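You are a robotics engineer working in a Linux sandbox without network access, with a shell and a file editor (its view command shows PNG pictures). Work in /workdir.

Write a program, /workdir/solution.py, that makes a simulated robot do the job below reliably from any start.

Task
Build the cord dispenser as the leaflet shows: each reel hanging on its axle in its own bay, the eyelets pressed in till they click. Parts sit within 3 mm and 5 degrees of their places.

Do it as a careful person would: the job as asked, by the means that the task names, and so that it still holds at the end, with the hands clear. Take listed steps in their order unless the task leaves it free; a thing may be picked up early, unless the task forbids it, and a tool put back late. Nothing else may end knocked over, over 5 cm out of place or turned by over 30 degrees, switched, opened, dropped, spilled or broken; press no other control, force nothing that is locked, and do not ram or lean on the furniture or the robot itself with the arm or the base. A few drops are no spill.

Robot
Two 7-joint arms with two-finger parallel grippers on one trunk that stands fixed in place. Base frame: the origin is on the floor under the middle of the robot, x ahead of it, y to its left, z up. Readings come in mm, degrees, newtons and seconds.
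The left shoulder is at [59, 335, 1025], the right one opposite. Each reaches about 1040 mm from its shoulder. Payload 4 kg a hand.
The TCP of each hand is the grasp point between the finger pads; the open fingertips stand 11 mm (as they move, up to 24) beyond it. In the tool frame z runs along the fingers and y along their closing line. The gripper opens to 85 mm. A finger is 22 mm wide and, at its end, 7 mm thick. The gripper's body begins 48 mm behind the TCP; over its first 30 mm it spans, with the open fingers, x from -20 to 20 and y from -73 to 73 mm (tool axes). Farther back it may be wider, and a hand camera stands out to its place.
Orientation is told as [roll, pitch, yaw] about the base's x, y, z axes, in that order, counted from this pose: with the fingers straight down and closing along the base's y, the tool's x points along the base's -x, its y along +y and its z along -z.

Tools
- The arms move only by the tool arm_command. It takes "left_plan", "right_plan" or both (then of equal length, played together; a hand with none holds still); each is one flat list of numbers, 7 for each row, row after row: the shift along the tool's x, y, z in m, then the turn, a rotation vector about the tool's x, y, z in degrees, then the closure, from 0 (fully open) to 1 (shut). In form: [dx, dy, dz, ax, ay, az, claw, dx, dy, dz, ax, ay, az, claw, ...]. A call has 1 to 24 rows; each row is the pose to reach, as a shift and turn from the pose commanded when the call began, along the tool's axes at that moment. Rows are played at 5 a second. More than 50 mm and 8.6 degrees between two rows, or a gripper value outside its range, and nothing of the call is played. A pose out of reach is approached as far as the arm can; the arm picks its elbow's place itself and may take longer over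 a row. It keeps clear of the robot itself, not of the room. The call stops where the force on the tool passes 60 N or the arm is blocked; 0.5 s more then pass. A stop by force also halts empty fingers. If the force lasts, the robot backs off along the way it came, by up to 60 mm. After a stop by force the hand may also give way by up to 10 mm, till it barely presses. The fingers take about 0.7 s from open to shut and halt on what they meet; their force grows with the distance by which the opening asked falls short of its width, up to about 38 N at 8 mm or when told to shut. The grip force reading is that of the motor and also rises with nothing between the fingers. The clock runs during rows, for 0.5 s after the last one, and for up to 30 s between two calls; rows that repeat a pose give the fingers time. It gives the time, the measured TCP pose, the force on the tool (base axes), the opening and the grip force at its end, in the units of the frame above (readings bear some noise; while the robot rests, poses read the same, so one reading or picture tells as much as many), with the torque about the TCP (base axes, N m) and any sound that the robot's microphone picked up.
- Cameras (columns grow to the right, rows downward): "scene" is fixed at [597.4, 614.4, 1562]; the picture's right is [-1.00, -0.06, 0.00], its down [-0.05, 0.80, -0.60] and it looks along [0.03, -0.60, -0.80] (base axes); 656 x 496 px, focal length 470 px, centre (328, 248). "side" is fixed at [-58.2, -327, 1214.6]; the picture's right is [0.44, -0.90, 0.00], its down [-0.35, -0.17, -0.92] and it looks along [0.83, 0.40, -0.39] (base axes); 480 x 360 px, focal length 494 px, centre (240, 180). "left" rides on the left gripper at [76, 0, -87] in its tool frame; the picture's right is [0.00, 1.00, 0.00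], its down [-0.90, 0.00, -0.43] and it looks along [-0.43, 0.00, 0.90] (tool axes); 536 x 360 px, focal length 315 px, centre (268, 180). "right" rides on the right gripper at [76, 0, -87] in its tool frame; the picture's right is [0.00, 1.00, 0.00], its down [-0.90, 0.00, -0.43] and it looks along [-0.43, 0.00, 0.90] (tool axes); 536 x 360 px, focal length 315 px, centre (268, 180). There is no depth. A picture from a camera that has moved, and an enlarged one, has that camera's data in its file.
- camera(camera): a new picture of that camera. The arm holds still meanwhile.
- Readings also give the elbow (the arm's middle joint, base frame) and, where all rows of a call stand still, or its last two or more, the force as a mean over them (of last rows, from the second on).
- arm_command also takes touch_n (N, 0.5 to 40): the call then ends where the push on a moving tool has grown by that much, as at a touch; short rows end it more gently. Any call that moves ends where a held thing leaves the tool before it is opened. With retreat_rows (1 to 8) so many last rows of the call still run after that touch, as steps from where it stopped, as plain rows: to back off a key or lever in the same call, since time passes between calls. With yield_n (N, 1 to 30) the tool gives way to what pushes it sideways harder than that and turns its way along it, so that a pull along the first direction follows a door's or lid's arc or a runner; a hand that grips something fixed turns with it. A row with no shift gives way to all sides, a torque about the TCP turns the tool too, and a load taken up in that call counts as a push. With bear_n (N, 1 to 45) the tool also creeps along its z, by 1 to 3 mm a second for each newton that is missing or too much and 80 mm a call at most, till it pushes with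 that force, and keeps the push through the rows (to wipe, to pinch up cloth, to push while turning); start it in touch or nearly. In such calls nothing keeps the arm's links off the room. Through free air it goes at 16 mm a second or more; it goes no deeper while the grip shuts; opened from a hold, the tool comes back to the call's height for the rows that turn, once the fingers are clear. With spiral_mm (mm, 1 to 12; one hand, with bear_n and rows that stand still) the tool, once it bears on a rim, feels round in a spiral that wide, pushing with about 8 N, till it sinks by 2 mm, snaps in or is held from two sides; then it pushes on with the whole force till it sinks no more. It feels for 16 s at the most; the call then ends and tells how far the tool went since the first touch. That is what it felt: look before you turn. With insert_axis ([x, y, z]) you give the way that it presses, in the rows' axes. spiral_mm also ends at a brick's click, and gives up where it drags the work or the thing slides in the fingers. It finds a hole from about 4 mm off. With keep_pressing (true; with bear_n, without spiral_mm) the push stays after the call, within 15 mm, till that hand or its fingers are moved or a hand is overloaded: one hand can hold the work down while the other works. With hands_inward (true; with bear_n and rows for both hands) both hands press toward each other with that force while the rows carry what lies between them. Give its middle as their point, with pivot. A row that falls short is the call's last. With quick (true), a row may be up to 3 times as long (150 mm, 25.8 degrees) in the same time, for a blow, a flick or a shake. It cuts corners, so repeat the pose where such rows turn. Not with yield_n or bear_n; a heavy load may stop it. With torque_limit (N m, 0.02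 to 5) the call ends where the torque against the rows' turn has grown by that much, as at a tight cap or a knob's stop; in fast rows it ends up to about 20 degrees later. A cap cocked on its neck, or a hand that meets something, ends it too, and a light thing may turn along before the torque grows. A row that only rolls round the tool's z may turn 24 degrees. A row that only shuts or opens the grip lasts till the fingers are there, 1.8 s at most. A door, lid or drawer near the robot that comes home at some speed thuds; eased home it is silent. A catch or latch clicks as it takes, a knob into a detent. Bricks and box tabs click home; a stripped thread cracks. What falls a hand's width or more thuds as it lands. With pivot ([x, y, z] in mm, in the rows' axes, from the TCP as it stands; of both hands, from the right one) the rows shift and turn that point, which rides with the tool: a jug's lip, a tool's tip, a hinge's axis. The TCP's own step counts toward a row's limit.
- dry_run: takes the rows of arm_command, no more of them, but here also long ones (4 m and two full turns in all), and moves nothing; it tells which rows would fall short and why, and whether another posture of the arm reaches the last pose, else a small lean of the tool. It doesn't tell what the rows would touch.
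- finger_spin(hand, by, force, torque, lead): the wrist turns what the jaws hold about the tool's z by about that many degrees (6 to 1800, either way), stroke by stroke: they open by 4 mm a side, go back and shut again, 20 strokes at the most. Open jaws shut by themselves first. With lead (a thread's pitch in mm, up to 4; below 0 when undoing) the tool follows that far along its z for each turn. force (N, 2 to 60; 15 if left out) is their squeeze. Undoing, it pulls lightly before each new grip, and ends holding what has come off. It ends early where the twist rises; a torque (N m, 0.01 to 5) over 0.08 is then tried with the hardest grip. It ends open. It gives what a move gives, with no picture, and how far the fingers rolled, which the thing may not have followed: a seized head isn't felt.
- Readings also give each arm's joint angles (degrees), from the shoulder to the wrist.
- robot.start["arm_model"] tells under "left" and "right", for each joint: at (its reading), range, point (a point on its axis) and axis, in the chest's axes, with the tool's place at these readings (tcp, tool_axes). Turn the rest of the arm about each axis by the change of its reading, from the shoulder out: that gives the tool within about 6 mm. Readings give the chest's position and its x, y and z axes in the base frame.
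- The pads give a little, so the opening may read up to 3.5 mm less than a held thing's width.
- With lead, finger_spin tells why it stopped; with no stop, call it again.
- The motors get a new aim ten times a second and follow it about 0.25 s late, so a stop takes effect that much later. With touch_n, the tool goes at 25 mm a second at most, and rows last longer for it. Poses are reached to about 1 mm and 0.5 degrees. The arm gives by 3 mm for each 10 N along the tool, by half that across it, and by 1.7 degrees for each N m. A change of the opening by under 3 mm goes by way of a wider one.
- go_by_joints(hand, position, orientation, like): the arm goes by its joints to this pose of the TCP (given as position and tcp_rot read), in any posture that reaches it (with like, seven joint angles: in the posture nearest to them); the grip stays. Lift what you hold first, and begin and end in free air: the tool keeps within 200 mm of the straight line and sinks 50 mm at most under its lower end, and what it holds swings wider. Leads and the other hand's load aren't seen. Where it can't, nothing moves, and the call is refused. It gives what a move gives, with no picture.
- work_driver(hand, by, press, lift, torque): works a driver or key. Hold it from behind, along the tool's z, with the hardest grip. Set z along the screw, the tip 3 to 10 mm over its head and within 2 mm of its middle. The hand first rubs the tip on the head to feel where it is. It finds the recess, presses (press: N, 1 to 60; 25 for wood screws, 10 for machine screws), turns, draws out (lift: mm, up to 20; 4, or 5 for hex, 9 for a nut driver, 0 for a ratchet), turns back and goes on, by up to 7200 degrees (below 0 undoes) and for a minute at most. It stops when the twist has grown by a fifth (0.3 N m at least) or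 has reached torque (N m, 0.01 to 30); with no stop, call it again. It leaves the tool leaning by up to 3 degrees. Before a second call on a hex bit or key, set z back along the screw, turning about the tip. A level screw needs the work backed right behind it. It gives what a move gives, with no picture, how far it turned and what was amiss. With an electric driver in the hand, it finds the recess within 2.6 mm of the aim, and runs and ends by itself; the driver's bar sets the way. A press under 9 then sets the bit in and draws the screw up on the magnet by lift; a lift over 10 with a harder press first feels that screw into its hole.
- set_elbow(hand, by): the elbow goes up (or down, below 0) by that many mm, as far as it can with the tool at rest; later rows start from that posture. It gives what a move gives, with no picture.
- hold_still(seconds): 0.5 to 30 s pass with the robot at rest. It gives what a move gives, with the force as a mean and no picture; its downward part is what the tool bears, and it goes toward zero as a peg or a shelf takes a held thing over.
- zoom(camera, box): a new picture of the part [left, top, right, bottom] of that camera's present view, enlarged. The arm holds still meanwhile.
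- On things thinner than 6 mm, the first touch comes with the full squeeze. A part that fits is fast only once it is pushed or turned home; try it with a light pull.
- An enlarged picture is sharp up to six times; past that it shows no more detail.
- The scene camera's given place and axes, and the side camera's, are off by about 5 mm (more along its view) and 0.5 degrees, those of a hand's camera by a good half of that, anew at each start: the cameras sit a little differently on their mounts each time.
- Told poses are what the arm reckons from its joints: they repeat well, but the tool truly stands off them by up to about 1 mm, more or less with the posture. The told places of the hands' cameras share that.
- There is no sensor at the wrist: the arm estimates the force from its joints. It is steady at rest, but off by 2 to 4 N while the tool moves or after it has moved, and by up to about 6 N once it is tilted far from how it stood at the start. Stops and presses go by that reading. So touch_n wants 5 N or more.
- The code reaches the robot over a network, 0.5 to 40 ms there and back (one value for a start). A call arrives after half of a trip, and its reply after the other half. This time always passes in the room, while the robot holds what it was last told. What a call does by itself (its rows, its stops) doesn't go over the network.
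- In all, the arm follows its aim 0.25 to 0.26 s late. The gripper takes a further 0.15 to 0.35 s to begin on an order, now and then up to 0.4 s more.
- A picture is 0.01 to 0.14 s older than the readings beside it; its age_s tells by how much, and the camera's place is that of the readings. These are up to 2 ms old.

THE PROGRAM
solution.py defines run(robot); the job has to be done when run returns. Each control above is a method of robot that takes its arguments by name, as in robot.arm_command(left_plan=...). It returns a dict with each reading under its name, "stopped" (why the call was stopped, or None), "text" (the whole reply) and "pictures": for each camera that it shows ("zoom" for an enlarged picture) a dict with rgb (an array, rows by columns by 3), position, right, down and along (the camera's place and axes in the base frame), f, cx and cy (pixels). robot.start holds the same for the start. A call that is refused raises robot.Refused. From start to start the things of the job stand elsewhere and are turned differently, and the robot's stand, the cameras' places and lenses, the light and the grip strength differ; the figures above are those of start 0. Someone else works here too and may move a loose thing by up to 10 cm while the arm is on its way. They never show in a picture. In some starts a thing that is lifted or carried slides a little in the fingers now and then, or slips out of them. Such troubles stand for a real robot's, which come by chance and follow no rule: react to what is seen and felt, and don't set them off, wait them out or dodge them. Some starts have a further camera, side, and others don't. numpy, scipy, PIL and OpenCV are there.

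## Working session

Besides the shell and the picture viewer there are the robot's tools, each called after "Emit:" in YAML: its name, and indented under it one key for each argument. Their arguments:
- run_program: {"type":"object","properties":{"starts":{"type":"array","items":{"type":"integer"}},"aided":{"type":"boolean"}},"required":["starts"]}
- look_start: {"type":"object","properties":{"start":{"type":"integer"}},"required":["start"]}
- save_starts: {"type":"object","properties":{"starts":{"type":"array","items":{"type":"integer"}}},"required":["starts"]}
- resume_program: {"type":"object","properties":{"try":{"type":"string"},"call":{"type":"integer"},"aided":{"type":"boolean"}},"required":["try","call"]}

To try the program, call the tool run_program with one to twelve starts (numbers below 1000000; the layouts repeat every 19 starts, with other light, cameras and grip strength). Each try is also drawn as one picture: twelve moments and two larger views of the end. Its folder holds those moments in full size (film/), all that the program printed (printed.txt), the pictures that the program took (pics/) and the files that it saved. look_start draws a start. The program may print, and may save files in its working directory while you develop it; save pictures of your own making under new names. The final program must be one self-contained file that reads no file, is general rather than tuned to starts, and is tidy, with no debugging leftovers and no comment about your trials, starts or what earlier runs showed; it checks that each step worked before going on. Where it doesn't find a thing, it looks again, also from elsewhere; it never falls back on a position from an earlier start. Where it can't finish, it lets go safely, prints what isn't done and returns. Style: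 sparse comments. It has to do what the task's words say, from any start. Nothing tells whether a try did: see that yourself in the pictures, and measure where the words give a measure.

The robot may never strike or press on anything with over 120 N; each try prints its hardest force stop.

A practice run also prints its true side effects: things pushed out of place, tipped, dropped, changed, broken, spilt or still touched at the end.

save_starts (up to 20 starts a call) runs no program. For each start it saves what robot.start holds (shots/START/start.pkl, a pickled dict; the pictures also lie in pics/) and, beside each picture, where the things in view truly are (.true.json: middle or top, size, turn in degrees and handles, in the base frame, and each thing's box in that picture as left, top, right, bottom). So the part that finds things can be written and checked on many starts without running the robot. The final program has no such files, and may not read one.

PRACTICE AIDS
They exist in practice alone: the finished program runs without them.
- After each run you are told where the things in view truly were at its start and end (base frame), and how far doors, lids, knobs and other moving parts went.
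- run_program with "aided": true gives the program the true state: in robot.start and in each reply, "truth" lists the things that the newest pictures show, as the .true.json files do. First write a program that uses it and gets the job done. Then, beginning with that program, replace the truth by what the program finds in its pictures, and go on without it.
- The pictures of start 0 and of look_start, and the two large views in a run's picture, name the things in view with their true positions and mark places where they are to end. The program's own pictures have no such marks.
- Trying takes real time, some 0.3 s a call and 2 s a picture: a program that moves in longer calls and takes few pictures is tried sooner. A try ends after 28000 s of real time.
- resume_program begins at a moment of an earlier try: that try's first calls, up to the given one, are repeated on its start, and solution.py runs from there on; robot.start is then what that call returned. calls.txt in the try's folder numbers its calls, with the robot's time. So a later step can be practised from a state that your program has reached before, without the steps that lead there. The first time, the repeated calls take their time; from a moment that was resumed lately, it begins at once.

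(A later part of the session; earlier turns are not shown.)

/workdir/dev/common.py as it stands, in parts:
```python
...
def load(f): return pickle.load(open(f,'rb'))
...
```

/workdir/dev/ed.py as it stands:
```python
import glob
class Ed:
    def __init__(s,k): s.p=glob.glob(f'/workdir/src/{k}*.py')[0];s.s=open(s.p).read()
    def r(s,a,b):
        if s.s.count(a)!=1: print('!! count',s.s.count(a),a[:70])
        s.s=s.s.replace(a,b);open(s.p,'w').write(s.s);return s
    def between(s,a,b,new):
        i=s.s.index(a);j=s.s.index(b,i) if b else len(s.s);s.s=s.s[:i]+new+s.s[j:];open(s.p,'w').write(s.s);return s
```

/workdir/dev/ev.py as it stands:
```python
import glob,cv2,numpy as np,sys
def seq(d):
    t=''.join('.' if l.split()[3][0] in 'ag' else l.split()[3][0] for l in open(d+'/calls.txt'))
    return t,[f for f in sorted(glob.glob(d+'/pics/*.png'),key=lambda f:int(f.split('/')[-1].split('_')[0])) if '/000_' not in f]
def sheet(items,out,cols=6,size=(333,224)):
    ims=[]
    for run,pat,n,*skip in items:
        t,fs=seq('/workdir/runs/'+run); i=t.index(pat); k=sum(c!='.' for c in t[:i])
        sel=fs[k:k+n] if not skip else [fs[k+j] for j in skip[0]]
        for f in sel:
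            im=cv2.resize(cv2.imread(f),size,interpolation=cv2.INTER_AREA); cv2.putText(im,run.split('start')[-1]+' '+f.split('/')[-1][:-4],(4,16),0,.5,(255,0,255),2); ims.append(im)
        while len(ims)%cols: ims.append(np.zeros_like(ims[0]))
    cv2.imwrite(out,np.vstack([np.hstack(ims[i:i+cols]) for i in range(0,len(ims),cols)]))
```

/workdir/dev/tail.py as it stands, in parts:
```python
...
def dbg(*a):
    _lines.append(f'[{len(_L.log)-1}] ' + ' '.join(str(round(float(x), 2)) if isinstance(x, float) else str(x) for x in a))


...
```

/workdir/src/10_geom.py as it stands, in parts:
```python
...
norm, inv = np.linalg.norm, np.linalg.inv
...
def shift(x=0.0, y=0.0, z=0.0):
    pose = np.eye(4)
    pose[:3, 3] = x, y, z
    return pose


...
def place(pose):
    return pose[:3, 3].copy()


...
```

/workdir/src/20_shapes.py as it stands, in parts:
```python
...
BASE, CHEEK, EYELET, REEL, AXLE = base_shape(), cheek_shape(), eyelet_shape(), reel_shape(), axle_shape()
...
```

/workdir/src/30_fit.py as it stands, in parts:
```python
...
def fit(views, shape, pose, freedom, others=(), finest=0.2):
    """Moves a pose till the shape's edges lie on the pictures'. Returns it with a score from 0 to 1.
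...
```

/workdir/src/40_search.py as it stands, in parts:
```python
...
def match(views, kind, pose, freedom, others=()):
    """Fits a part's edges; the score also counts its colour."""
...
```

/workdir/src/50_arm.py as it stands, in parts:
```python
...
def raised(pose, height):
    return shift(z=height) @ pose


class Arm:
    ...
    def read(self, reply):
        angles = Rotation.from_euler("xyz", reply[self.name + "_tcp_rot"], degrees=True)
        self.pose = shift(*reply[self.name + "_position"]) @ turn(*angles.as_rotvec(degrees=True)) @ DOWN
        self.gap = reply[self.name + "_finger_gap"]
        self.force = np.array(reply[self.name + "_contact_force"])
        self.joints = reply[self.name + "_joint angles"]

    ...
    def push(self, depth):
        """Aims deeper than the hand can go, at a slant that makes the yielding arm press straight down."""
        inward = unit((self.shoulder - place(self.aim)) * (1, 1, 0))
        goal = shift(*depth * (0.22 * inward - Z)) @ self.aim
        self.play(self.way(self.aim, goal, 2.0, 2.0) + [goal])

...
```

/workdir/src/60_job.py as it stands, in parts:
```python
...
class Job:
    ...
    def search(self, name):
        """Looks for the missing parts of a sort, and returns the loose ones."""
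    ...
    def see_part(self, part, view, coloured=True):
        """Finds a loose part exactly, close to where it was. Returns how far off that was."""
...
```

View /workdir/pics/a.png

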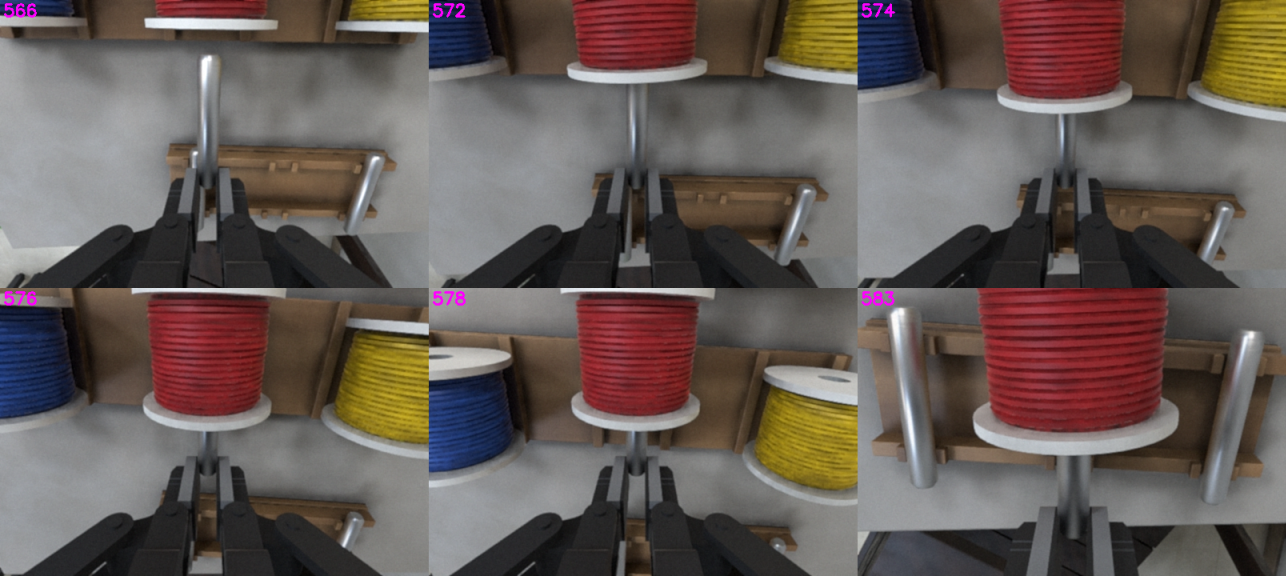

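```bash
cd /workdir && grep -n -A16 -m1 'plan axle' runs/025_start317/dbg.txt | cut -c1-200; sed -n '/^\[11[0-9]\]/,/^\[15[0-9]\]/p' runs/025_start317/dbg.txt | cut -c1-200 | head -50; cat dev/tr.py; grep -n -A12 'def reel_shape\|def axle_shape\|def rack_shape' src/20_shapes.py | cut -c1-170; grep -n 'RACK\|rack_shape' src/*.py | cut -c1-200
```

```text
190:[291]  plan axle right 2.65 (array([ 706.62, -308.19,  761.  ]), array([-0.,  0.,  0.]), array([646.64,  68.45,  65.23]), array([622.25,  66.36,  53.08]))
191-[296]   see axle 0.41 [-0.05  1.12 -0.08  0.05  0.    0.81] [ 706.68 -307.06  760.92] 0.8
192-[298]   gap 9.6 [ 0.5 -0.5  0.2] [ 0.55 -0.05  0.22 -0.1  -0.15 -0.2 ]
193-[301]   carried 69.88
194-[303]   held 0.5 [-0.12 -0.36 -0.92  0.01 -0.   -0.1 ] gap 9.6
195-[304]   see red reel 0.65 [ 1.36 -0.31  0.01 -0.09 -0.   -0.36] [ 668.74 -181.57  776.01] 0.0
196-[307]   in [  0.75 -49.81   0.21  -0.06  -0.1    0.09]
197-[308]   see red reel 0.7 [ 0.19  0.02 -0.    0.03  0.   -0.16] [ 668.93 -181.56  776.  ] 1.0
198-[309]   in [ -0.03 -39.36  -0.35  -0.09   0.    -0.25]
199-[310]   see red reel 0.76 [-0.16  0.47 -0.01  0.02 -0.    0.11] [ 668.8  -181.08  775.99] 1.0
200-[311]   in [ -0.34 -22.2   -0.51  -0.11   0.1    0.14]
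201-[312]   see red reel 0.63 [ 0.17 -0.19 -0.04 -0.01 -0.    0.  ] [ 668.95 -181.28  775.95] 1.0
202-[313]   in [ 0.06 -1.53  0.34 -0.1   0.1   0.14]
203-[314]   see red reel 0.6 [-0.38  0.22 -0.11  0.19  0.   -0.12] [ 668.59 -181.04  775.84] 1.0
204-[316]  plan red reel right 2.39 (array([ 668.59, -181.04,  775.84]), array([ -1.55, -24.95,   0.  ]), array([501.76,  44.16,  99.07]), array([675.73,  58.53, 129.38]))
205-[321]   see red reel 0.72 [-0.6  -0.63 -0.16 -0.01  0.    0.07] [ 667.95 -181.62  775.68] 0.95
206-[326]   squeeze 62.8
[115]   see cheek 0.55 [-2.11 -1.39 -0.05  0.01  0.08 -0.28] [698.18 257.69 739.95] 0.47
[117]   gap 18.0 [0.6 0.4 1. ] [ 0.8   0.11 -0.43 -0.06 -0.02  0.31]
[123] TEXT ['stopped in row 1 (left hand): the held thing left the tool; the commanded pose is now the measured one']
[123] SETBACK something has slipped out of the left hand
[123] SETBACK the cheek has slipped out of the fingers
[127]  candidate 0.5 [734.98 162.42 739.91   0.03   0.03  41.26]
[133]  examine cheek 0.63 [736.82 162.82 740.    -0.     0.    41.33] True
[133]  plan cheek left 0.84 (array([736.82, 162.82, 740.  ]), array([ 6.6 , -7.51,  0.  ]), array([674.1 ,  72.05, 101.62]), array([685.04,  68.85, 142.96]))
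[137]   see cheek 0.57 [-0.64  0.96 -0.08 -0.01 -0.   -0.11] [735.7  163.13 739.92] 0.86
[139]   gap 18.0 [0.  0.1 0.5] [-0.14  0.17  1.08 -0.08  0.2   0.08]
[142]   carried 110.16
[143]   held 0.65 [-0.06 -0.1  -0.8   0.01  0.89 -0.16] gap 18.0
[143]   base 0.19 [698.84  14.65 738.25  -0.11  -0.03   3.03]
[146] find base 0.69 [758.69  -8.33 738.83   0.12   0.17   7.47]
[146] SETBACK the base was not where it had been
[147]   carried 241.82
[148]   held 0.66 [-0.01  0.02  0.12 -0.05 -0.02  0.  ] gap 18.0
[148]   base 0.6 [758.44  -8.95 739.85  -0.03   0.06   7.44]
[148]   off 1.01 [  0.46   0.37 172.17  -0.21   0.     0.16]
[150]   held 0.63 [-0.34  0.02  0.34  0.01  0.06 -0.03] gap 18.0
import sys,pickle
L=pickle.load(open(f'/workdir/runs/{sys.argv[1]}/log.pkl','rb'));last=None
import numpy as np
for i in range(int(sys.argv[2]),min(len(L),int(sys.argv[3]))):
    T=L[i][2].get('truth')
    if T:
        now={f"{t['name'].split()[-1]}{[int(v) for v in t['centre']]}y{int(t['yaw'])}t{t['tilt']}".replace(' ','') for t in T if any(k in t['name'] for k in sys.argv[4:])}
        last=last or set();new=now-last;last|=now
        if new: print(i,*sorted(new))
167:def reel_shape():
168-    shape = Shape(4)
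169-    shape.drum((0, 0, 0), Y, 23, 41, 0.5, rims=())
170-    for e in (-1, 1):
171-        shape.drum((0, e * 21.5, 0), Y, 28, 3)
172-        shape.circle(e * 23 * Y, Y, 6)
173-    return shape
174-
175-
176:def axle_shape():
177-    shape = Shape(2)
178-    shape.drum((0, 0, 0), Y, 4.92, 59, rims=())
179-    shape.spacing = 0.8
180-    for e in (-1, 1):
181-        shape.drum((0, e * 30.4, 0), Y, 4.3, 0.4, 0.5, rims=())
182-        shape.drum((0, e * 31.2, 0), Y, 3.3, 1, rims=(e,), sides=False)
183-    return shape
184-
185-
186:def rack_shape(*boxes):
187-    """The piece of a rack that lies under one part, in that part's frame; each box has a twin opposite."""
188-    shape = Shape(8)
189-    for (xs, ys, zs), e in itertools.product(boxes, (-1, 1)):
190-        shape.box(e * np.array(xs), e * np.array(ys), zs)
191-    return shape
192-
193-
194-def fingertip(gap):
195-    """How far the fingertips stand beyond the TCP at an opening."""
196-    return np.sqrt(57.49 ** 2 - (gap / 2 - 5.7) ** 2) - 33
197-
198-
src/20_shapes.py:186:def rack_shape(*boxes):
src/20_shapes.py:228:RACKS = {
src/20_shapes.py:229:    **dict.fromkeys(RAILS, rack_shape(((-27, 27), (30, 40), (-12, 0)), ((21, 33), (-30, 30), (-12, -6)))),
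src/20_shapes.py:230:    EYELET: rack_shape(((-19, 19), (-19, 19), (-13.7, 0))),
src/20_shapes.py:231:    AXLE: rack_shape(((-27, 27), (17, 22.5), (-21, -5)), ((-27, 27), (0, 17), (-21, -15))),
src/20_shapes.py:232:    REEL: rack_shape(((0, 42), (-28, 28), (-36, -28)), ((18, 24), (-28, 28), (-28, -21))),
src/55_bench.py:143:            if kind.shape in RACKS:
src/55_bench.py:144:                self.racks.append((RACKS[kind.shape], pose))
```

```bash
cd /workdir && timeout 200 python3 dev/tr.py 025_start317 110 150 base cheek 2>&1 | tail -20 | cut -c1-250; timeout 300 python3 - <<'E' 2>&1 | tail -50
import glob,re,numpy as np
rows=[]
for f in sorted(glob.glob('/workdir/runs/0[12]*/dbg.txt')):
    L=open(f).read().split('\n')
    for i,l in enumerate(L[:-1]):
        m=re.search(r'\]   in \[(.*?)\]',l)
        if m:
            v=np.array(m[1].split(),float)
            n=re.search(r'see \w+ reel ([\d.]+) \[(.*?)\]',L[i+1])
            if n: rows.append((f.split('/')[-2],l.split(']')[0],v[1],v[2],v[3],float(n[1]),np.array(n[2].split(),float)[1]))
print(len(rows))
for lo,hi in ((-60,-45),(-45,-30),(-30,-12),(-12,5)):
    r=[x for x in rows if lo<x[2]<=hi]; g=np.abs([x[6] for x in r]); print(lo,hi,len(r),np.percentile(g,[50,90,99,100]).round(1),'min score',min(x[5] for x in r))
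for x in rows:
    if abs(x[6])>2.5 or x[5]<.4: print(x)
E
```

```text
110 base[764,15,750]y-88t0 cheek[698,258,775]y-117t0 cheek[762,50,783]y-88t0 cheek[765,-20,783]y-87t0 cheek[768,-90,783]y-88t0
117 cheek[697,258,775]y-117t0
118 cheek[698,258,789]y-117t0
120 cheek[715,216,777]y-159t3
121 cheek[714,216,787]y-159t3
122 base[760,-8,750]y-82t0 cheek[741,160,787]y134t2 cheek[755,27,783]y-82t0 cheek[764,-43,783]y-82t0 cheek[774,-112,783]y-82t0
123 cheek[736,164,775]y131t0
140 cheek[736,164,789]y131t0
141 cheek[736,164,824]y131t0
142 cheek[759,121,823]y93t0
144 cheek[759,120,895]y92t0
145 cheek[680,53,956]y66t6
147 cheek[746,96,956]y98t1
149 cheek[745,95,811]y98t1
945
-60 -45 246 [0.2 0.5 5.1 6.5] min score 0.18
-45 -30 233 [0.1 0.4 0.7 0.9] min score 0.39
-30 -12 233 [0.2 0.4 2.7 5.6] min score 0.39
-12 5 233 [0.2 0.6 3.2 4.6] min score 0.19
('015_start25', '[995', np.float64(-1.76), np.float64(0.6), np.float64(0.07), 0.73, np.float64(4.27))
('015_start26', '[878', np.float64(-1.86), np.float64(0.2), np.float64(-0.06), 0.69, np.float64(3.11))
('017_start115', '[413', np.float64(-22.41), np.float64(1.21), np.float64(0.35), 0.74, np.float64(2.84))
('017_start116', '[975', np.float64(-1.93), np.float64(0.81), np.float64(0.07), 0.62, np.float64(2.76))
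('017_start116', '[1243', np.float64(-39.73), np.float64(0.13), np.float64(-0.13), 0.39, np.float64(-0.39))
('017_start116', '[1245', np.float64(-22.31), np.float64(-0.65), np.float64(-0.07), 0.39, np.float64(4.26))
('017_start116', '[1247', np.float64(-1.89), np.float64(-0.86), np.float64(0.34), 0.19, np.float64(2.22))
('018_start125', '[489', np.float64(-48.99), np.float64(-0.28), np.float64(-0.22), 0.63, np.float64(4.98))
('018_start125', '[493', np.float64(-50.21), np.float64(2.44), np.float64(0.27), 0.47, np.float64(5.22))
('018_start125', '[498', np.float64(-49.6), np.float64(-2.26), np.float64(0.08), 0.18, np.float64(4.72))
('018_start125', '[628', np.float64(-51.56), np.float64(-3.85), np.float64(-0.07), 0.3, np.float64(1.21))
('018_start125', '[786', np.float64(-50.04), np.float64(0.21), np.float64(-0.44), 0.67, np.float64(4.51))
('018_start125', '[790', np.float64(-50.71), np.float64(2.38), np.float64(0.25), 0.45, np.float64(4.77))
('018_start125', '[795', np.float64(-48.69), np.float64(-1.75), np.float64(0.06), 0.28, np.float64(4.87))
('018_start125', '[942', np.float64(-50.05), np.float64(0.35), np.float64(-0.04), 0.71, np.float64(4.45))
('018_start125', '[946', np.float64(-50.0), np.float64(1.58), np.float64(-0.04), 0.77, np.float64(4.45))
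('018_start125', '[951', np.float64(-50.43), np.float64(-1.74), np.float64(0.07), 0.46, np.float64(3.07))
('018_start134', '[491', np.float64(-21.79), np.float64(1.42), np.float64(0.34), 0.75, np.float64(2.53))
('018_start134', '[493', np.float64(-1.91), np.float64(-0.73), np.float64(0.16), 0.22, np.float64(4.55))
('020_start219', '[256', np.float64(-50.26), np.float64(-0.29), np.float64(0.21), 0.45, np.float64(4.31))
('020_start219', '[323', np.float64(-2.22), np.float64(0.01), np.float64(0.12), 0.59, np.float64(3.23))
('022_start229', '[398', np.float64(-22.33), np.float64(-0.11), np.float64(-0.2), 0.72, np.float64(5.64))
('022_start230', '[313', np.float64(-49.25), np.float64(0.99), np.float64(-0.0), 0.65, np.float64(5.54))
('022_start230', '[318', np.float64(-49.19), np.float64(1.57), np.float64(-0.0), 0.28, np.float64(6.49))
```

```bash
cd /workdir && timeout 200 python3 - <<'E' 2>&1 | tail -40
import pickle,numpy as np
L=pickle.load(open('/workdir/runs/025_start317/log.pkl','rb'))
for i in range(115,125):
    n,a,r=L[i][:3]
    p=np.array(a.get('left_plan',[])).reshape(-1,7)
    c=[(t['centre'],t['yaw'],t['tilt']) for t in r.get('truth',[]) if 'cheek' in t['name'] and t['centre'][1]>140]
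    print(i,n,len(p),p[-1].round(3) if len(p) else '',r.get('left_position'),r.get('left_tcp_rot'),r.get('left_finger_gap'),r.get('left_contact_force'),r.get('time_s'),r.get('stopped'),c)
E
```

```text
115 zoom 0  None None None None None None [([698.0, 258.0, 775.0], -117.0, 0)]
116 arm_command 10 [ 0.011 -0.002  0.048 -0.006  0.032  0.296  0.6  ] [699.0, 257.5, 799.7] [-0.1, -9.9, 153.5] 34.0 [1.0, 0.4, 0.1] 205.7 None [([698.0, 258.0, 775.0], -117.0, 0)]
117 arm_command 3 [0. 0. 0. 0. 0. 0. 1.] [699.0, 257.4, 799.9] [-0.1, -9.9, 153.5] 18.0 [0.6, 0.4, 1.0] 207.4 None [([697.0, 258.0, 775.0], -117.0, 0)]
118 arm_command 3 [-0.002  0.    -0.014  0.    -0.     0.     1.   ] [699.4, 256.9, 814.5] [-0.1, -9.9, 153.5] 18.0 [-1.0, 0.5, -2.1] 208.5 None [([698.0, 258.0, 789.0], -117.0, 0)]
119 arm_command 1 [-0.003  0.    -0.018  0.    -0.     0.     1.   ] [699.3, 257.2, 831.5] [0.0, -10.0, 153.5] 18.0 [0.3, 0.5, 2.2] 209.3 None [([698.0, 258.0, 775.0], -117.0, 0)]
120 arm_command 8 [ 3.1000e-02  2.7000e-02 -5.0000e-03  3.1960e+00  4.4840e+00  4.2189e+01
  1.0000e+00] [716.1, 218.6, 832.7] [2.3, -4.5, 111.1] 18.0 [-1.0, 4.5, 3.4] 211.4 None [([715.0, 216.0, 777.0], -159.0, 3)]
121 arm_command 1 [-0.001  0.    -0.012 -0.    -0.    -0.     1.   ] [715.7, 218.7, 843.3] [2.5, -4.2, 111.2] 18.0 [0.7, 3.0, -0.5] 212.2 None [([714.0, 216.0, 787.0], -159.0, 3)]
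122 arm_command 12 [ 6.5000e-02 -2.0000e-03 -5.0000e-03  8.8930e+00  3.6000e-02  6.5845e+01
  1.0000e+00] [741.1, 160.1, 843.9] [-2.0, -4.4, 45.0] 17.2 [0.3, 2.3, 0.7] 215.1 None [([741.0, 160.0, 787.0], 134.0, 2)]
123 arm_command 1 [-0.    -0.    -0.006  0.    -0.     0.     1.   ] [740.5, 157.5, 843.7] [-2.2, -4.1, 45.0] 0.0 [-0.1, 0.9, 0.2] 215.9 stopped in row 1 (left hand): the held thing left the tool; the commanded pose is now the measured one [([736.0, 164.0, 775.0], 131.0, 0)]
124 arm_command 1 [-0.001 -0.001 -0.016 -0.    -0.     0.     1.   ] [740.4, 157.9, 859.6] [-2.2, -4.1, 45.0] 0.0 [-1.0, -0.1, -0.3] 216.6 None [([736.0, 164.0, 775.0], 131.0, 0)]
```

```bash
cd /workdir && timeout 560 python3 - <<'E' 2>&1 | tail -40
import glob,re,pickle,numpy as np
out=[]
for f in sorted(glob.glob('/workdir/runs/02[025]*/dbg.txt'))+sorted(glob.glob('/workdir/runs/018_start134/dbg.txt')):
    L=pickle.load(open(f.replace('dbg.txt','log.pkl'),'rb'))
    T=open(f).read().split('\n')
    for i,l in enumerate(T[:-1]):
        m=re.match(r'\[(\d+)\]   in \[(.*?)\]',l)
        n=re.search(r'see (\w+ reel) ([\d.]+) \[(.*?)\]',T[i+1])
        if m and n:
            v=np.array(m[2].split(),float); tr=L[int(m[1])][2].get('truth',[])
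            reel=[t for t in tr if t['name']==n[1]]; ax=[t for t in tr if 'steel axle' in t['name'] and t['centre'][2]>768 and t['centre'][2]<790]
            if reel and ax:
                out.append((v[1],v[2],ax[0]['centre'][2]-776,reel[0]['centre'][2]-776,ax[0]['tilt'],np.array(n[3].split(),float)[1],v[0]))
                if abs(out[-1][5])>1.5: print(f.split('/')[-2],m[1],np.round(out[-1],1),ax[0]['centre'],ax[0]['yaw'],reel[0]['centre'],reel[0]['yaw'])
    del L
o=np.array(out)
for lo,hi in ((-60,-45),(-45,-30),(-30,-12),(-12,5)):
    r=o[(o[:,0]>lo)&(o[:,0]<=hi)]; print(lo,hi,len(r),'told z',r[:,1].mean().round(2),r[:,1].std().round(2),'true z',dict(zip(*map(list,np.unique(r[:,2].astype(int),return_counts=True)))).__repr__().replace('np.int64',''),'x sd',r[:,6].std().round(2))
E
```

```text
020_start213 361 [-22.4   0.8   1.    0.   90.    1.6  -0.2] [784.0, -195.0, 777.0] 178.0 [786.0, -171.0, 776.0] 177.0
020_start219 256 [-50.3  -0.3  -2.    0.   87.    4.3   0.4] [686.0, -221.0, 774.0] -165.0 [690.0, -167.0, 776.0] 175.0
020_start219 323 [-2.2  0.   0.  -1.  90.   3.2 -1.2] [773.0, -180.0, 776.0] 176.0 [774.0, -175.0, 775.0] 175.0
022_start229 398 [-22.3  -0.1   1.    0.   90.    5.6   0.3] [596.0, -206.0, 777.0] -175.0 [594.0, -179.0, 776.0] -175.0
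022_start230 313 [-49.2   1.   -4.    0.   71.    5.5  -0.5] [812.0, -196.0, 772.0] -133.0 [805.0, -143.0, 776.0] -172.0
022_start230 318 [-49.2   1.6  -3.   -3.   71.    6.5  -0.2] [812.0, -190.0, 773.0] -133.0 [804.0, -135.0, 773.0] -135.0
018_start134 491 [-21.8   1.4   1.    0.   90.    2.5   0. ] [682.0, -200.0, 777.0] -179.0 [680.0, -176.0, 776.0] 3.0
018_start134 493 [-1.9 -0.7  0.  -1.  90.   4.6  0.2] [680.0, -178.0, 776.0] -178.0 [679.0, -154.0, 775.0] 5.0
-60 -45 86 told z 0.03 0.47 true z {(-4): (1), (-3): (1), (-2): (1), (-1): (10), (0): (61), (1): (9), (2): (2), (3): (1)} x sd 0.38
-45 -30 83 told z 0.03 0.47 true z {(-1): (12), (0): (57), (1): (12), (2): (2)} x sd 0.41
-30 -12 83 told z -0.04 0.51 true z {(-1): (16), (0): (55), (1): (12)} x sd 0.41
-12 5 83 told z -0.06 0.44 true z {(-3): (1), (-2): (1), (-1): (8), (0): (65), (1): (8)} x sd 0.44
```

```bash
cd /workdir && grep -n 'Kind(' src/40_search.py | cut -c1-200; grep -n -B1 -A3 '"axle":\|AXLE: H\|AXLE: Handling' src/5*.py | cut -c1-200; timeout 200 python3 - <<'E' 2>&1 | tail -30
import glob,re,numpy as np,collections
S=collections.defaultdict(list)
for f in sorted(glob.glob('/workdir/runs/0[12]*/dbg.txt')):
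    if int(f.split('/')[-2][:3])<17: continue
    cur=None
    for l in open(f):
        m=re.search(r'  plan (.*?) (left|right|None)',l)
        if m: cur=m[1]
        m=re.search(r'held ([\d.]+)',l)
        if m: S[cur].append((float(m[1]),f.split('/')[-2],l.split(']')[0]))
for k,v in S.items(): print(k,len(v),np.percentile([x[0] for x in v],[0,1,5,25,50]).round(2),sorted(v)[:4])
E
grep -h SETBACK runs/0{17,18,20,21,22,25}*/dbg.txt | cut -d' ' -f3- | sort | uniq -c | sort -rn | head -40 | cut -c1-160; cat runs/024_start314/pics/170_left.json; ls dev
```

```text
86:    Kind("cheek", CHEEK, "beech", 0.42, 0, [(90, 0)], [(25, 0), (45, 0), (62, 0), (76, 0), (105, 0), (0, 10)]),
87:    Kind("tie rail", TIE_RAIL, "beech", 0.45, 12, [(0, 0), (0, 90)], [(6, 0), (14, 0), (25, 0), (0, 35)]),
88:    Kind("guide rail", GUIDE_RAIL, "black", 0.42, 12, [(0, 0), (0, 90), (0, 180)], [(6, 0), (14, 0), (25, 0), (0, 35)]),
89:    Kind("eyelet", EYELET, "white", 0.42, 13.7, [(0, 0), (0, 64), (0, 90), (180, 0)], [(130, 0)]),
90:    Kind("axle", AXLE, "steel", 0.38, 21, [(0, 0)], [(12, 0), (25, 0), (45, 0)]),
91:    *(Kind(colour + " reel", REEL, colour, 0.42, 36, [(0, 0), (90, 0)], [(11, 0), (25, 0), (50, 0), (75, 0)])
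src/55_bench.py-79-    EYELET: Handling(10, [turn(z=yaw) for yaw in range(0, 360, 15)], 10, 6.5, [*eyelet_grasps()]),
src/55_bench.py:80:    AXLE: Handling(12, HALF_TURNS, 3, 3, [*axle_grasps()]),
src/55_bench.py-81-    REEL: Handling(26, HALF_TURNS, 20, 9, [*reel_grasps()]),
src/55_bench.py-82-}
src/55_bench.py-83-
--
src/55_bench.py-91-}
src/55_bench.py:92:KIT = {**{name: len(seats) for name, seats in STEPS.items()}, "axle": len(BAYS)}
src/55_bench.py-93-
src/55_bench.py-94-
src/55_bench.py-95-# ---------------------------------------------------------------- what is known of the things on the table
cheek 670 [0.15 0.56 0.59 0.64 0.68] [(0.15, '021_start225', '[305'), (0.19, '018_start123', '[116'), (0.23, '018_start123', '[116'), (0.38, '021_start225', '[305')]
tie rail 171 [0.77 0.77 0.8  0.84 0.86] [(0.77, '017_start117', '[162'), (0.77, '018_start133', '[128'), (0.77, '021_start217', '[194'), (0.78, '017_start117', '[175')]
guide rail 156 [0.65 0.66 0.67 0.72 0.73] [(0.65, '020_start210', '[233'), (0.66, '017_start117', '[242'), (0.66, '020_start210', '[235'), (0.66, '021_start226', '[209')]
eyelet 487 [0.51 0.59 0.69 0.76 0.79] [(0.51, '020_start215', '[209'), (0.54, '017_start116', '[488'), (0.54, '020_start215', '[212'), (0.57, '018_start130', '[341')]
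axle 189 [0.14 0.3  0.43 0.6  0.66] [(0.14, '022_start230', '[308'), (0.26, '017_start116', '[1253'), (0.3, '021_start223', '[378'), (0.31, '017_start116', '[1253')]
red reel 159 [0.49 0.53 0.6  0.64 0.72] [(0.49, '017_start116', '[944'), (0.53, '017_start116', '[946'), (0.53, '017_start116', '[948'), (0.57, '020_start218', '[291')]
yellow reel 163 [0.16 0.2  0.25 0.58 0.67] [(0.16, '017_start118', '[1664'), (0.19, '017_start118', '[1664'), (0.2, '017_start118', '[1670'), (0.21, '017_start118', '[1523')]
blue reel 154 [0.5  0.51 0.55 0.63 0.68] [(0.5, '017_start116', '[1369'), (0.51, '017_start116', '[1365'), (0.51, '020_start212', '[395'), (0.51, '020_start212', '[397')]
     58 no eyelet is to be found
     56 something has slipped out of the left hand
     34 something has slipped out of the right hand
     30 the eyelet has slipped out of the fingers
     19 no red reel is to be found
     18 the cheek has slipped out of the fingers
     14 the tie rail cannot be grasped where it lies
     14 the left arm stopped: out of reach
     14 the guide rail cannot be grasped where it lies
     12 the red reel has slipped out of the fingers
     12 the eyelet is not where it was
     11 the axle has slipped out of the fingers
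     10 the base was not where it had been
     10 the axle is not where it was
      9 the yellow reel is not where it was
      7 the eyelet has not gone home
      7 no axle is to be found
      6 too long
      6 the yellow reel has slipped out of the fingers
      6 the tie rail has slipped out of the fingers
      6 the red reel could not be grasped where it lay
      6 the cheek is not where it was
      6 the cheek cannot be grasped where it lies
      6 the blue reel is not where it was
      6 no yellow reel is to be found
      5 the yellow reel has shifted in the fingers
      5 the axle cannot be reached by the fingers
      4 the yellow reel has no axle in it
      4 the red reel has no axle in it
      4 the cheek dragged
      4 FAILED eyelet no eyelet is to be found
      3 the red reel dragged
      3 the guide rail has slipped out of the fingers
      3 the eyelet cannot be reached by the fingers
      3 the blue reel has slipped out of the fingers
      3 the blue reel cannot be grasped where it lies
      3 the axle cannot be grasped where it lies
      2 the yellow reel cannot be reached by the fingers
      2 the yellow reel cannot be grasped where it lies
      2 the tie rail was not between the fingers
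{"position": [752.9, -45.8, 948.0], "right": [-0.9162, 0.2767, -0.2898], "down": [0.1414, 0.9001, 0.4123], "along": [0.375, 0.3367, -0.8637], "f": 315.3, "cx": 268.0, "cy": 180.0, "age_s": 0.042}ax.py
b.sh
bd.sh
bias.py
boss.py
c1.py
c2.py
c3.py
c4.py
c5.py
common.py
dims.py
dims2.py
dims3.py
drops.py
e2.py
ed.py
ev.py
exam.py
fb.py
feas.py
feas2.py
final.py
jt.py
lib0.py
meas.py
mkset.py
mont.py
odd.py
odd2.py
odd3.py
pic.py
plan.py
pp.py
s.sh
sc.py
sum.py
surv.py
surv2.py
survey.pkl
tail.py
tr.py
unused.py
x1.py
```

```bash
cd /workdir && for f in $(grep -l 'stopped: out of reach' runs/0{17,18,20,21,22,25}*/dbg.txt); do echo $f; grep -E ' plan |stopped: out of reach' $f | grep -B1 'out of reach' | cut -c1-230 | head -5; done; grep -h 'plan tie rail' runs/02[025]*/dbg.txt | cut -c1-200 | awk '{print $6, $(NF-3),$(NF-2),$(NF-1),$NF}' | sort -n | tail -14; grep -h 'out of reach' runs/02[025]*/dbg.txt | cut -c1-300 | head; sed -n '/^def rail_grasps/,/^def axle_grasps/p' src/55_bench.py; sed -n '/^def axle_grasps/,/^def reel_grasps/p' src/55_bench.py; sed -n '/def easiest/,/def free_spots/p' src/55_bench.py | head -14
```

```text
runs/017_start117/dbg.txt
[126]  plan tie rail left 9.3 (array([586.54,  60.44, 752.  ]), array([  2.23, -16.85,   0.  ]), array([523.12,  50.49,   0.4 ]), array([689.78,  62.66,  52.63]))
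[168] SETBACK the left arm stopped: out of reach
[171] SETBACK the left arm stopped: out of reach
runs/018_start123/dbg.txt
[176]  plan cheek None inf None
[193] SETBACK the left arm stopped: out of reach
[196] SETBACK the left arm stopped: out of reach
[199] SETBACK the left arm stopped: out of reach
[202] SETBACK the left arm stopped: out of reach
runs/018_start132/dbg.txt
[422]  plan eyelet None inf None
[434] SETBACK the left arm stopped: out of reach
[437] SETBACK the left arm stopped: out of reach
[440] SETBACK the left arm stopped: out of reach
[443] SETBACK the left arm stopped: out of reach
10.64 16.35]), array([707.53, 62.86, 68.99]))
10.64 20.31]), array([707.57, 63.14, 65.75]))
10.81 array([706.56, 63.78, 52.7 ]))
10.92 16.16]), array([709.95, 63.78, 69.45]))
10.92 16.16]), array([709.95, 63.78, 69.45]))
10.95 array([710.23, 63.91, 62. ]))
11.01 20.77]), array([709.81, 63.92, 65.92]))
11.04 array([708.6 , 64.25, 53.28]))
11.64 2.63]), array([690.73, 56.22, 65.23]))
11.68 13.38]), array([718.75, 67.58, 73.78]))
12.63 8.95]), array([719.59, 67.45, 55.42]))
13.06 4.12]), array([719.98, 71.28, 31.23]))
13.3 4.59]), array([721.36, 71.49, 31.36]))
13.47 -3.58]), array([701.58, 60.31, 54.11]))
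[43] TEXT ['right hand out of reach, approached as far as the arm can: row 17 (row 17: joint 7 at its end (1 is at the shoulder); short by 9.0 mm and 7.0 degrees)']
def rail_grasps():
    """A tilted hand holds a rail across its diagonal, and so reaches farther."""
    for tilt, depth, y, lean in itertools.product(both_ways(0, 12, 17, 22, 28), (10, 7, 4), both_ways(0, 7),
                                                  both_ways(0, 5, 10, 15)):
        yield pinch(abs(lean) / 10 + abs(y) / 10 + 2 * bool(tilt) + ((10 - depth) / 3) ** 2,
                    (0, y, 5), 23.5 if tilt else 22, depth, lean, 90, tilt)
    for y, depth in itertools.product(both_ways(0, 55, 95), (3.5, -0.5)):
        for tilt in both_ways(0, 25, 90, 147, 180):
            yield pinch(6 + abs(y) / 20 - depth / 2, (0, y, 5), 10 if abs(tilt) == 90 else 23, depth, 0, 90, tilt,
                        exact=False)
    for y, lean, tilt in itertools.product(both_ways(110), both_ways(25, 35), both_ways(8, 15)):
        yield pinch(10, (0, y, 5), 23, 2 - abs(lean) / 6, lean, 90, tilt, False)


def eyelet_grasps():
    for lean in range(0, 56, 5):
        yield pinch(lean / 10, (0, 0, 5.5), 18, max(0.5, 4 - lean / 8), lean)
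    for lean in both_ways(20, 45, 65, 90, 115, 180):
        yield pinch(5, (0, 0, 5.5), 18, 0.5 if lean % 90 else 4, lean, exact=abs(lean) < 50)
    for side in (-1, 1):
        yield pinch(5, (3.5 * side, 0, 2), 18, 1.5, 135 * side, exact=False)
    for yaw in both_ways(*range(15, 180, 15)):
        yield pinch(9, (0, 0, 2), 21, 1.5, 0, yaw, 68, False)


def axle_grasps():
def axle_grasps():
    for tilt, depth in itertools.product(both_ways(0, 5, 10, 15, 20, 30), (7.5, 3.5)):
        yield pinch(7.5 - depth + abs(tilt) / 10, (0, -35.4, 0), 10, depth, 0, -90, tilt)
    for y, lean, depth in itertools.product(both_ways(0, 15, 30), both_ways(0, 25, 50), (3.5, 1)):
        yield pinch(5 - depth + abs(y) / 15, (0, y, 0), 10, depth, lean, -90, exact=False)


def reel_grasps():
    def easiest(self, arm, part, pose, grasp, gap):
        """(cost, pose) of the twin of a part's pose at which the grasp is easiest."""
        best = (np.inf, pose)
        for cost, twin in sorted(((arm.effort(pose @ t @ grasp), pose @ t) for t in part.how.twins), key=first):
            if cost < best[0]:
                tool = twin @ grasp
                room = self.room(apply(tool, hand_shape(gap).skin), part)
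                cost += 3 * max(0, 1 - room) + 6 * sum(norm(to_twist(inv(tool) @ bad)) < 10 for bad in self.blocked)
                best = min(best, (cost if room > -2.5 else np.inf, twin), key=first)
        return best

    def free_spots(self, part):
```

```bash
cd /workdir && python3 - <<'E'
exec(open('/workdir/dev/ev.py').read())
for run,pat in (('024_start15522','c.........c.c.............c'),('024_start314','c.........c......c........c'),('024_start318','c.......c.c.............c')):
    t,fs=seq('/workdir/runs/'+run); i=t.index(pat); L=[l.split() for l in open(f'/workdir/runs/{run}/calls.txt')]
    print(run,i+1,' '.join(f"{t[k]}{float(L[k][1])-float(L[k-1][1]):.1f}" for k in range(i,i+60)))
E
```

```text
024_start15522 128 c0.0 .2.0 .1.6 .1.1 .1.4 .1.6 .1.6 .1.7 .0.7 .1.9 c0.0 .2.9 c0.0 .1.6 .0.9 .0.9 .1.2 .0.9 .0.9 .0.9 .1.0 .1.1 .0.9 .1.1 .2.8 .2.5 c0.0 .1.6 .0.7 .0.7 .2.3 .1.6 .1.5 .6.8 .1.6 c0.0 .1.8 .1.7 .1.1 .1.5 .1.5 .1.6 .1.7 .0.7 .1.8 c0.0 .2.8 c0.0 .1.6 c0.0 .1.2 .2.5 .1.3 .0.9 .1.5 .1.5 c0.0 .1.1 .2.1 .1.7
024_start314 134 c0.0 .1.9 .1.7 .1.2 .1.4 .1.6 .1.7 .1.7 .0.8 .1.8 c0.0 .2.8 .0.9 .1.1 .1.2 .3.1 .1.7 c0.1 .1.5 .0.7 .0.8 .1.9 .1.6 .1.5 .6.7 .1.7 c0.0 .1.9 .1.7 .1.2 .1.4 .1.6 .1.6 .1.8 .0.8 .1.8 c0.1 .3.0 c0.0 .1.6 c0.1 .1.2 .2.5 .1.4 .0.9 .1.4 .1.6 c0.0 .1.0 .2.4 .2.1 c0.1 .7.0 .1.3 .2.0 c0.0 .2.1 .1.5 .1.2 .0.8
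024_start318 116 c0.1 .1.8 .1.6 .1.1 .0.9 .1.5 .1.9 .2.5 c0.0 .2.8 c0.0 .1.6 .1.1 .1.1 .1.4 .0.7 .0.8 .0.9 .1.0 .0.9 .0.9 .1.0 .2.8 .2.5 c0.0 .1.5 .1.9 .1.4 .1.5 .6.0 .1.6 c0.1 .1.8 .1.6 .1.1 .0.8 .1.6 .1.8 .2.4 c0.0 .2.8 c0.0 .1.7 c0.1 .0.9 .2.6 .1.3 .1.0 .1.5 .1.5 c0.1 .3.3 .2.1 .1.4 .1.6 c0.1 .2.0 .1.6 .1.1 .0.8
```

```bash
cd /workdir && python3 - <<'E' 2>&1 | tail
exec(open('dev/ed.py').read())
Ed(60).r('''sliding = (18 if self.held.shape is CHEEK else 8) * Z''','''sliding = (24 if self.held.shape is CHEEK else 8) * Z''').r(
'''    def see_part(self, part, view, coloured=True):
        """Finds a loose part exactly, close to where it was. Returns how far off that was."""
''','''    def see_part(self, part, view, coloured=True, push=0 * Z):
        """Finds a loose part exactly, close to where it was or along a push. Returns how far off that was."""
''').r('''        pose, score = fit([view], part.shape, before, freedom, others)
''','''        pose, score = nearest_fit([fit([view], part.shape, shift(*way) @ before, freedom, others)
                                   for way in np.linspace(0 * push, push, int(norm(push) / 5) + 1)], before)
''').r('''            trials = [fit([view], part.shape, raised(guess, -slid), freedom * width)
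                      for slid in range(0, 30 if part.shape is CHEEK else 18, 4)]
            pose, score = max(trials, key=lambda trial: trial[1] - 0.005 * norm(place(trial[0]) - place(guess)))
''','''            pose, score = nearest_fit([fit([view], part.shape, raised(guess, -slid), freedom * width)
                                       for slid in range(0, 30 if part.shape is CHEEK else 18, 4)], guess)
''')
E
sed -n '/    def thread/,/    def tuck_in/p' src/60_job.py; tail -32 src/30_fit.py; cat dev/b.sh dev/bd.sh; cat dev/tail.py; sed -n '/^def run/,$p' src/60_job.py; sed -n '/^class Bench/,/def easiest/p' src/55_bench.py
```

```text
    def thread(self, reel):
        """Pushes the held axle through a reel where it lies. A reel that gives way shows that the axle missed."""
        axle, arm, bench = self.held, self.arm, self.bench
        reel.pose = bench.easiest(arm, axle, reel.pose, self.grasp.pose, 18)[1]

        def goal(y, z):
            return reel.pose @ shift(0, y, z) @ inv(self.in_hand)

        def push_to(y, z):
            arm.trim()
            arm.feel(goal(y, z), 8, 3)
            dbg('  in', to_twist(inv(reel.pose) @ arm.pose @ self.in_hand))
            self.check_hold()
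            return self.see_part(reel, arm.look(), False)

        self.carry(goal(-68, 0))
        arm.move(goal(-64, 14), 12)
        self.see_held()
        self.see_part(reel, arm.look(), False)
        arm.move(goal(-60, 0), 5)
        try:
            for z in (0, 1.6, -1.6):
                arm.settle(goal(-56.5, z))
                if push_to(-49.5, z) < 1.5:
                    break
            else:
                raise Setback(f"the axle does not find the bore of the {reel.name}")
            for y in (-40, -22, -2):
                given = push_to(y, z)
                z -= 0.8 * (given > 2)
                if given > 7 and y < -30:
                    raise Setback(f"the axle pushes the {reel.name} away")
        except Setback:
            if not self.held:
                bench.threaded.add(reel.name)
                bench.last_seen[reel.name] = place(reel.pose)
            arm.move(goal(-65, 0), 5)
            raise
        self.let_go()
        bench.parts.remove(axle)
        bench.threaded.add(reel.name)
        arm.move(goal(-15, 2), 8)

    def tuck_in(self, reel):
    weights = trust[:, None] * (across @ np.array([np.cos(angles), np.sin(angles)])) ** 8
    return np.sqrt(overall * np.min((agree @ weights + 1.5 * overall) / (weights.sum(0) + 1.5)))


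def fit(views, shape, pose, freedom, others=(), finest=0.2):
    """Moves a pose till the shape's edges lie on the pictures'. Returns it with a score from 0 to 1.

    freedom tells how far the pose may plausibly be off, along and about its own axes.
    """
    start, freedom = pose, np.maximum(freedom, 1e-4)
    stiffness = np.diag(1 / freedom ** 2)
    levers = np.sqrt((shape.points ** 2).sum(1).mean() - (shape.points ** 2).mean(0))
    spread = np.hypot(freedom[:3].max(), (np.radians(freedom[3:]) * levers).max())
    for stage, slack in enumerate(np.geomspace(max(spread / 3, 0.5), finest, 4)[[0, 0, 1, 2, 3]]):
        matches = [Match(view, shape, pose, 3 * slack if stage else 3 * spread, others) for view in views]
        matches = [m for m in matches if len(m.local) > 5]
        if not matches:
            return start, 0.0
        if stage == 0:
            votes = sum(m.votes(pose, SCATTER * freedom, slack) for m in matches)
            pose = pose @ from_twist(freedom * SCATTER[np.argmax(votes * (1 - 0.004 * (SCATTER ** 2).sum(1)))])
            continue
        trust = np.concatenate([m.trust for m in matches])
        noise = np.concatenate([np.hypot(slack, 0.5 / m.scale) for m in matches])
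        slopes = np.vstack([m.slopes(pose) for m in matches])
        for _ in range(4):
            miss, agree = (np.concatenate(c) for c in zip(*(m.misses(pose, slack) for m in matches)))
            weighted = slopes.T * (agree * trust / noise ** 2)
            pull = weighted @ miss - stiffness @ to_twist(inv(start) @ pose)
            pose = pose @ from_twist(np.linalg.solve(weighted @ slopes + stiffness, pull))
    return pose, rating(agree, trust, np.vstack([m.across for m in matches]))

cd /workdir; cat src/*.py dev/tail.py > solution.py; python3 solution.py
cd /workdir; (cat src/*.py; echo; echo "SEED, SPAN, RATE = $1"; cat dev/drops.py dev/tail.py) > solution.py; python3 solution.py 2>&1 | tail -3


class _Log:
    def __init__(s, robot):
        s.r, s.Refused, s.start, s.log = robot, robot.Refused, robot.start, []
        s.keep('start', {}, robot.start)

    def keep(s, n, k, o):
        o = dict(o)
        o['pictures'] = {c: {**p, 'rgb': cv2.imencode('.png', np.asarray(p['rgb']))[1]} for c, p in o.get('pictures', {}).items()}
        s.log.append((n, k, o))

    def __getattr__(s, n):
        def f(**k):
            o = getattr(s.r, n)(**k)
            s.keep(n, k, o)
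            if n not in ('camera', 'zoom'):
                ex = [l for l in o['text'].split('\n') if not l.startswith(('left_', 'right_', 'chest', 'time_s', 'left joints', 'right joints'))]
                if ex:
                    dbg('TEXT', ex)
            return o
        return f


_run, _lines = run, []


def dbg(*a):
    _lines.append(f'[{len(_L.log)-1}] ' + ' '.join(str(round(float(x), 2)) if isinstance(x, float) else str(x) for x in a))


def run(robot):
    global _L
    import pickle, traceback, time
    np.set_printoptions(precision=2, suppress=True, linewidth=200)
    _L = _Log(robot)
    t0 = time.time()
    try:
        _run(_L)
    except Exception:
        dbg(traceback.format_exc()); print(traceback.format_exc()[-600:])
    finally:
        dbg('real', time.time() - t0, 'cpu', time.process_time())
        pickle.dump(_L.log, open('log.pkl', 'wb'))
        open('dbg.txt', 'w').write('\n'.join(_lines) + '\n')
def run(robot):
    job = Job(robot)
    try:
        job.survey()
        for name in STEPS:
            while job.bench.open_seats(name):
                job.mount(name)
    except Setback as setback:
        print(f"Giving up: {setback}. Not mounted:",
              ", ".join(name for name in STEPS for _ in job.bench.open_seats(name)))
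    job.withdraw()
class Bench:
    def __init__(self):
        self.table, self.base, self.assembly = TABLE, None, BASE
        self.parts, self.racks, self.threaded, self.blocked = [], [], set(), []
        self.homes = {name: [] for name in KIT}
        self.last_seen = {}

    def things(self, *but):
        return [(BASE, self.base), *self.racks] + [(part.shape, part.pose) for part in self.parts if part not in but]

    def loose(self, name=None):
        return [part for part in self.parts if not part.seat and name in (None, part.name)]

    def open_seats(self, name):
        return [seat for seat in STEPS.get(name, ()) if all(part.seat != seat for part in self.parts)]

    def missing(self, name):
        known = sum(part.name == name for part in self.parts)
        return known + len(self.threaded) * (name == "axle") < KIT[name]

    def add(self, kind, pose):
        pose = kind.plainest(pose, self.table)
        part, homes = Part(kind, pose), self.homes[kind.name]
        self.parts.append(part)
        for seat, twin in itertools.product(self.open_seats(kind.name), HALF_TURNS):
            if kind.shape is not EYELET and part.way_to(self.base @ shift(*seat) @ twin) < 2.5:
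                self.set_seat(part, seat)
        if lies_like(raised(kind.rests[0], self.table), pose, 1) and len(homes) < KIT[kind.name]:
            homes.append(pose)
            if kind.shape in RACKS:
                self.racks.append((RACKS[kind.shape], pose))

    def lose(self, part, why):
        self.parts.remove(part)
        self.last_seen[part.name] = place(part.pose)
        return Setback(f"the {part.name} {why}")

    def set_base(self, pose):
        self.base = pose
        for part in self.parts:
            if part.seat:
                part.pose = pose @ shift(*part.seat)

    def set_seat(self, part, seat):
        part.seat, whole = seat, Shape(6)
        whole.add(self.assembly, 0 * Z)
        whole.add(part.shape, np.array(seat))
        self.assembly = whole
        self.set_base(self.base)
        self.blocked.clear()

    def top(self, *but):
        return max([self.table + 70] + [part.corners()[:, 2].max() for part in self.parts if part not in but])

    def room(self, points, *but, within=8, floor=True):
        """How far the points stay from the table and the things on it."""
        within = min(points[:, 2].min() - self.table, within) if floor else within
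        return clearance(points[points[:, 2] < self.table + 130], self.things(*but), within)

    def on_base(self, part):
        return BASE.distance(apply(inv(self.base) @ part.pose, part.shape.skin) * LEVEL + 10 * Z).min() < 0

    def easiest(self, arm, part, pose, grasp, gap):
```

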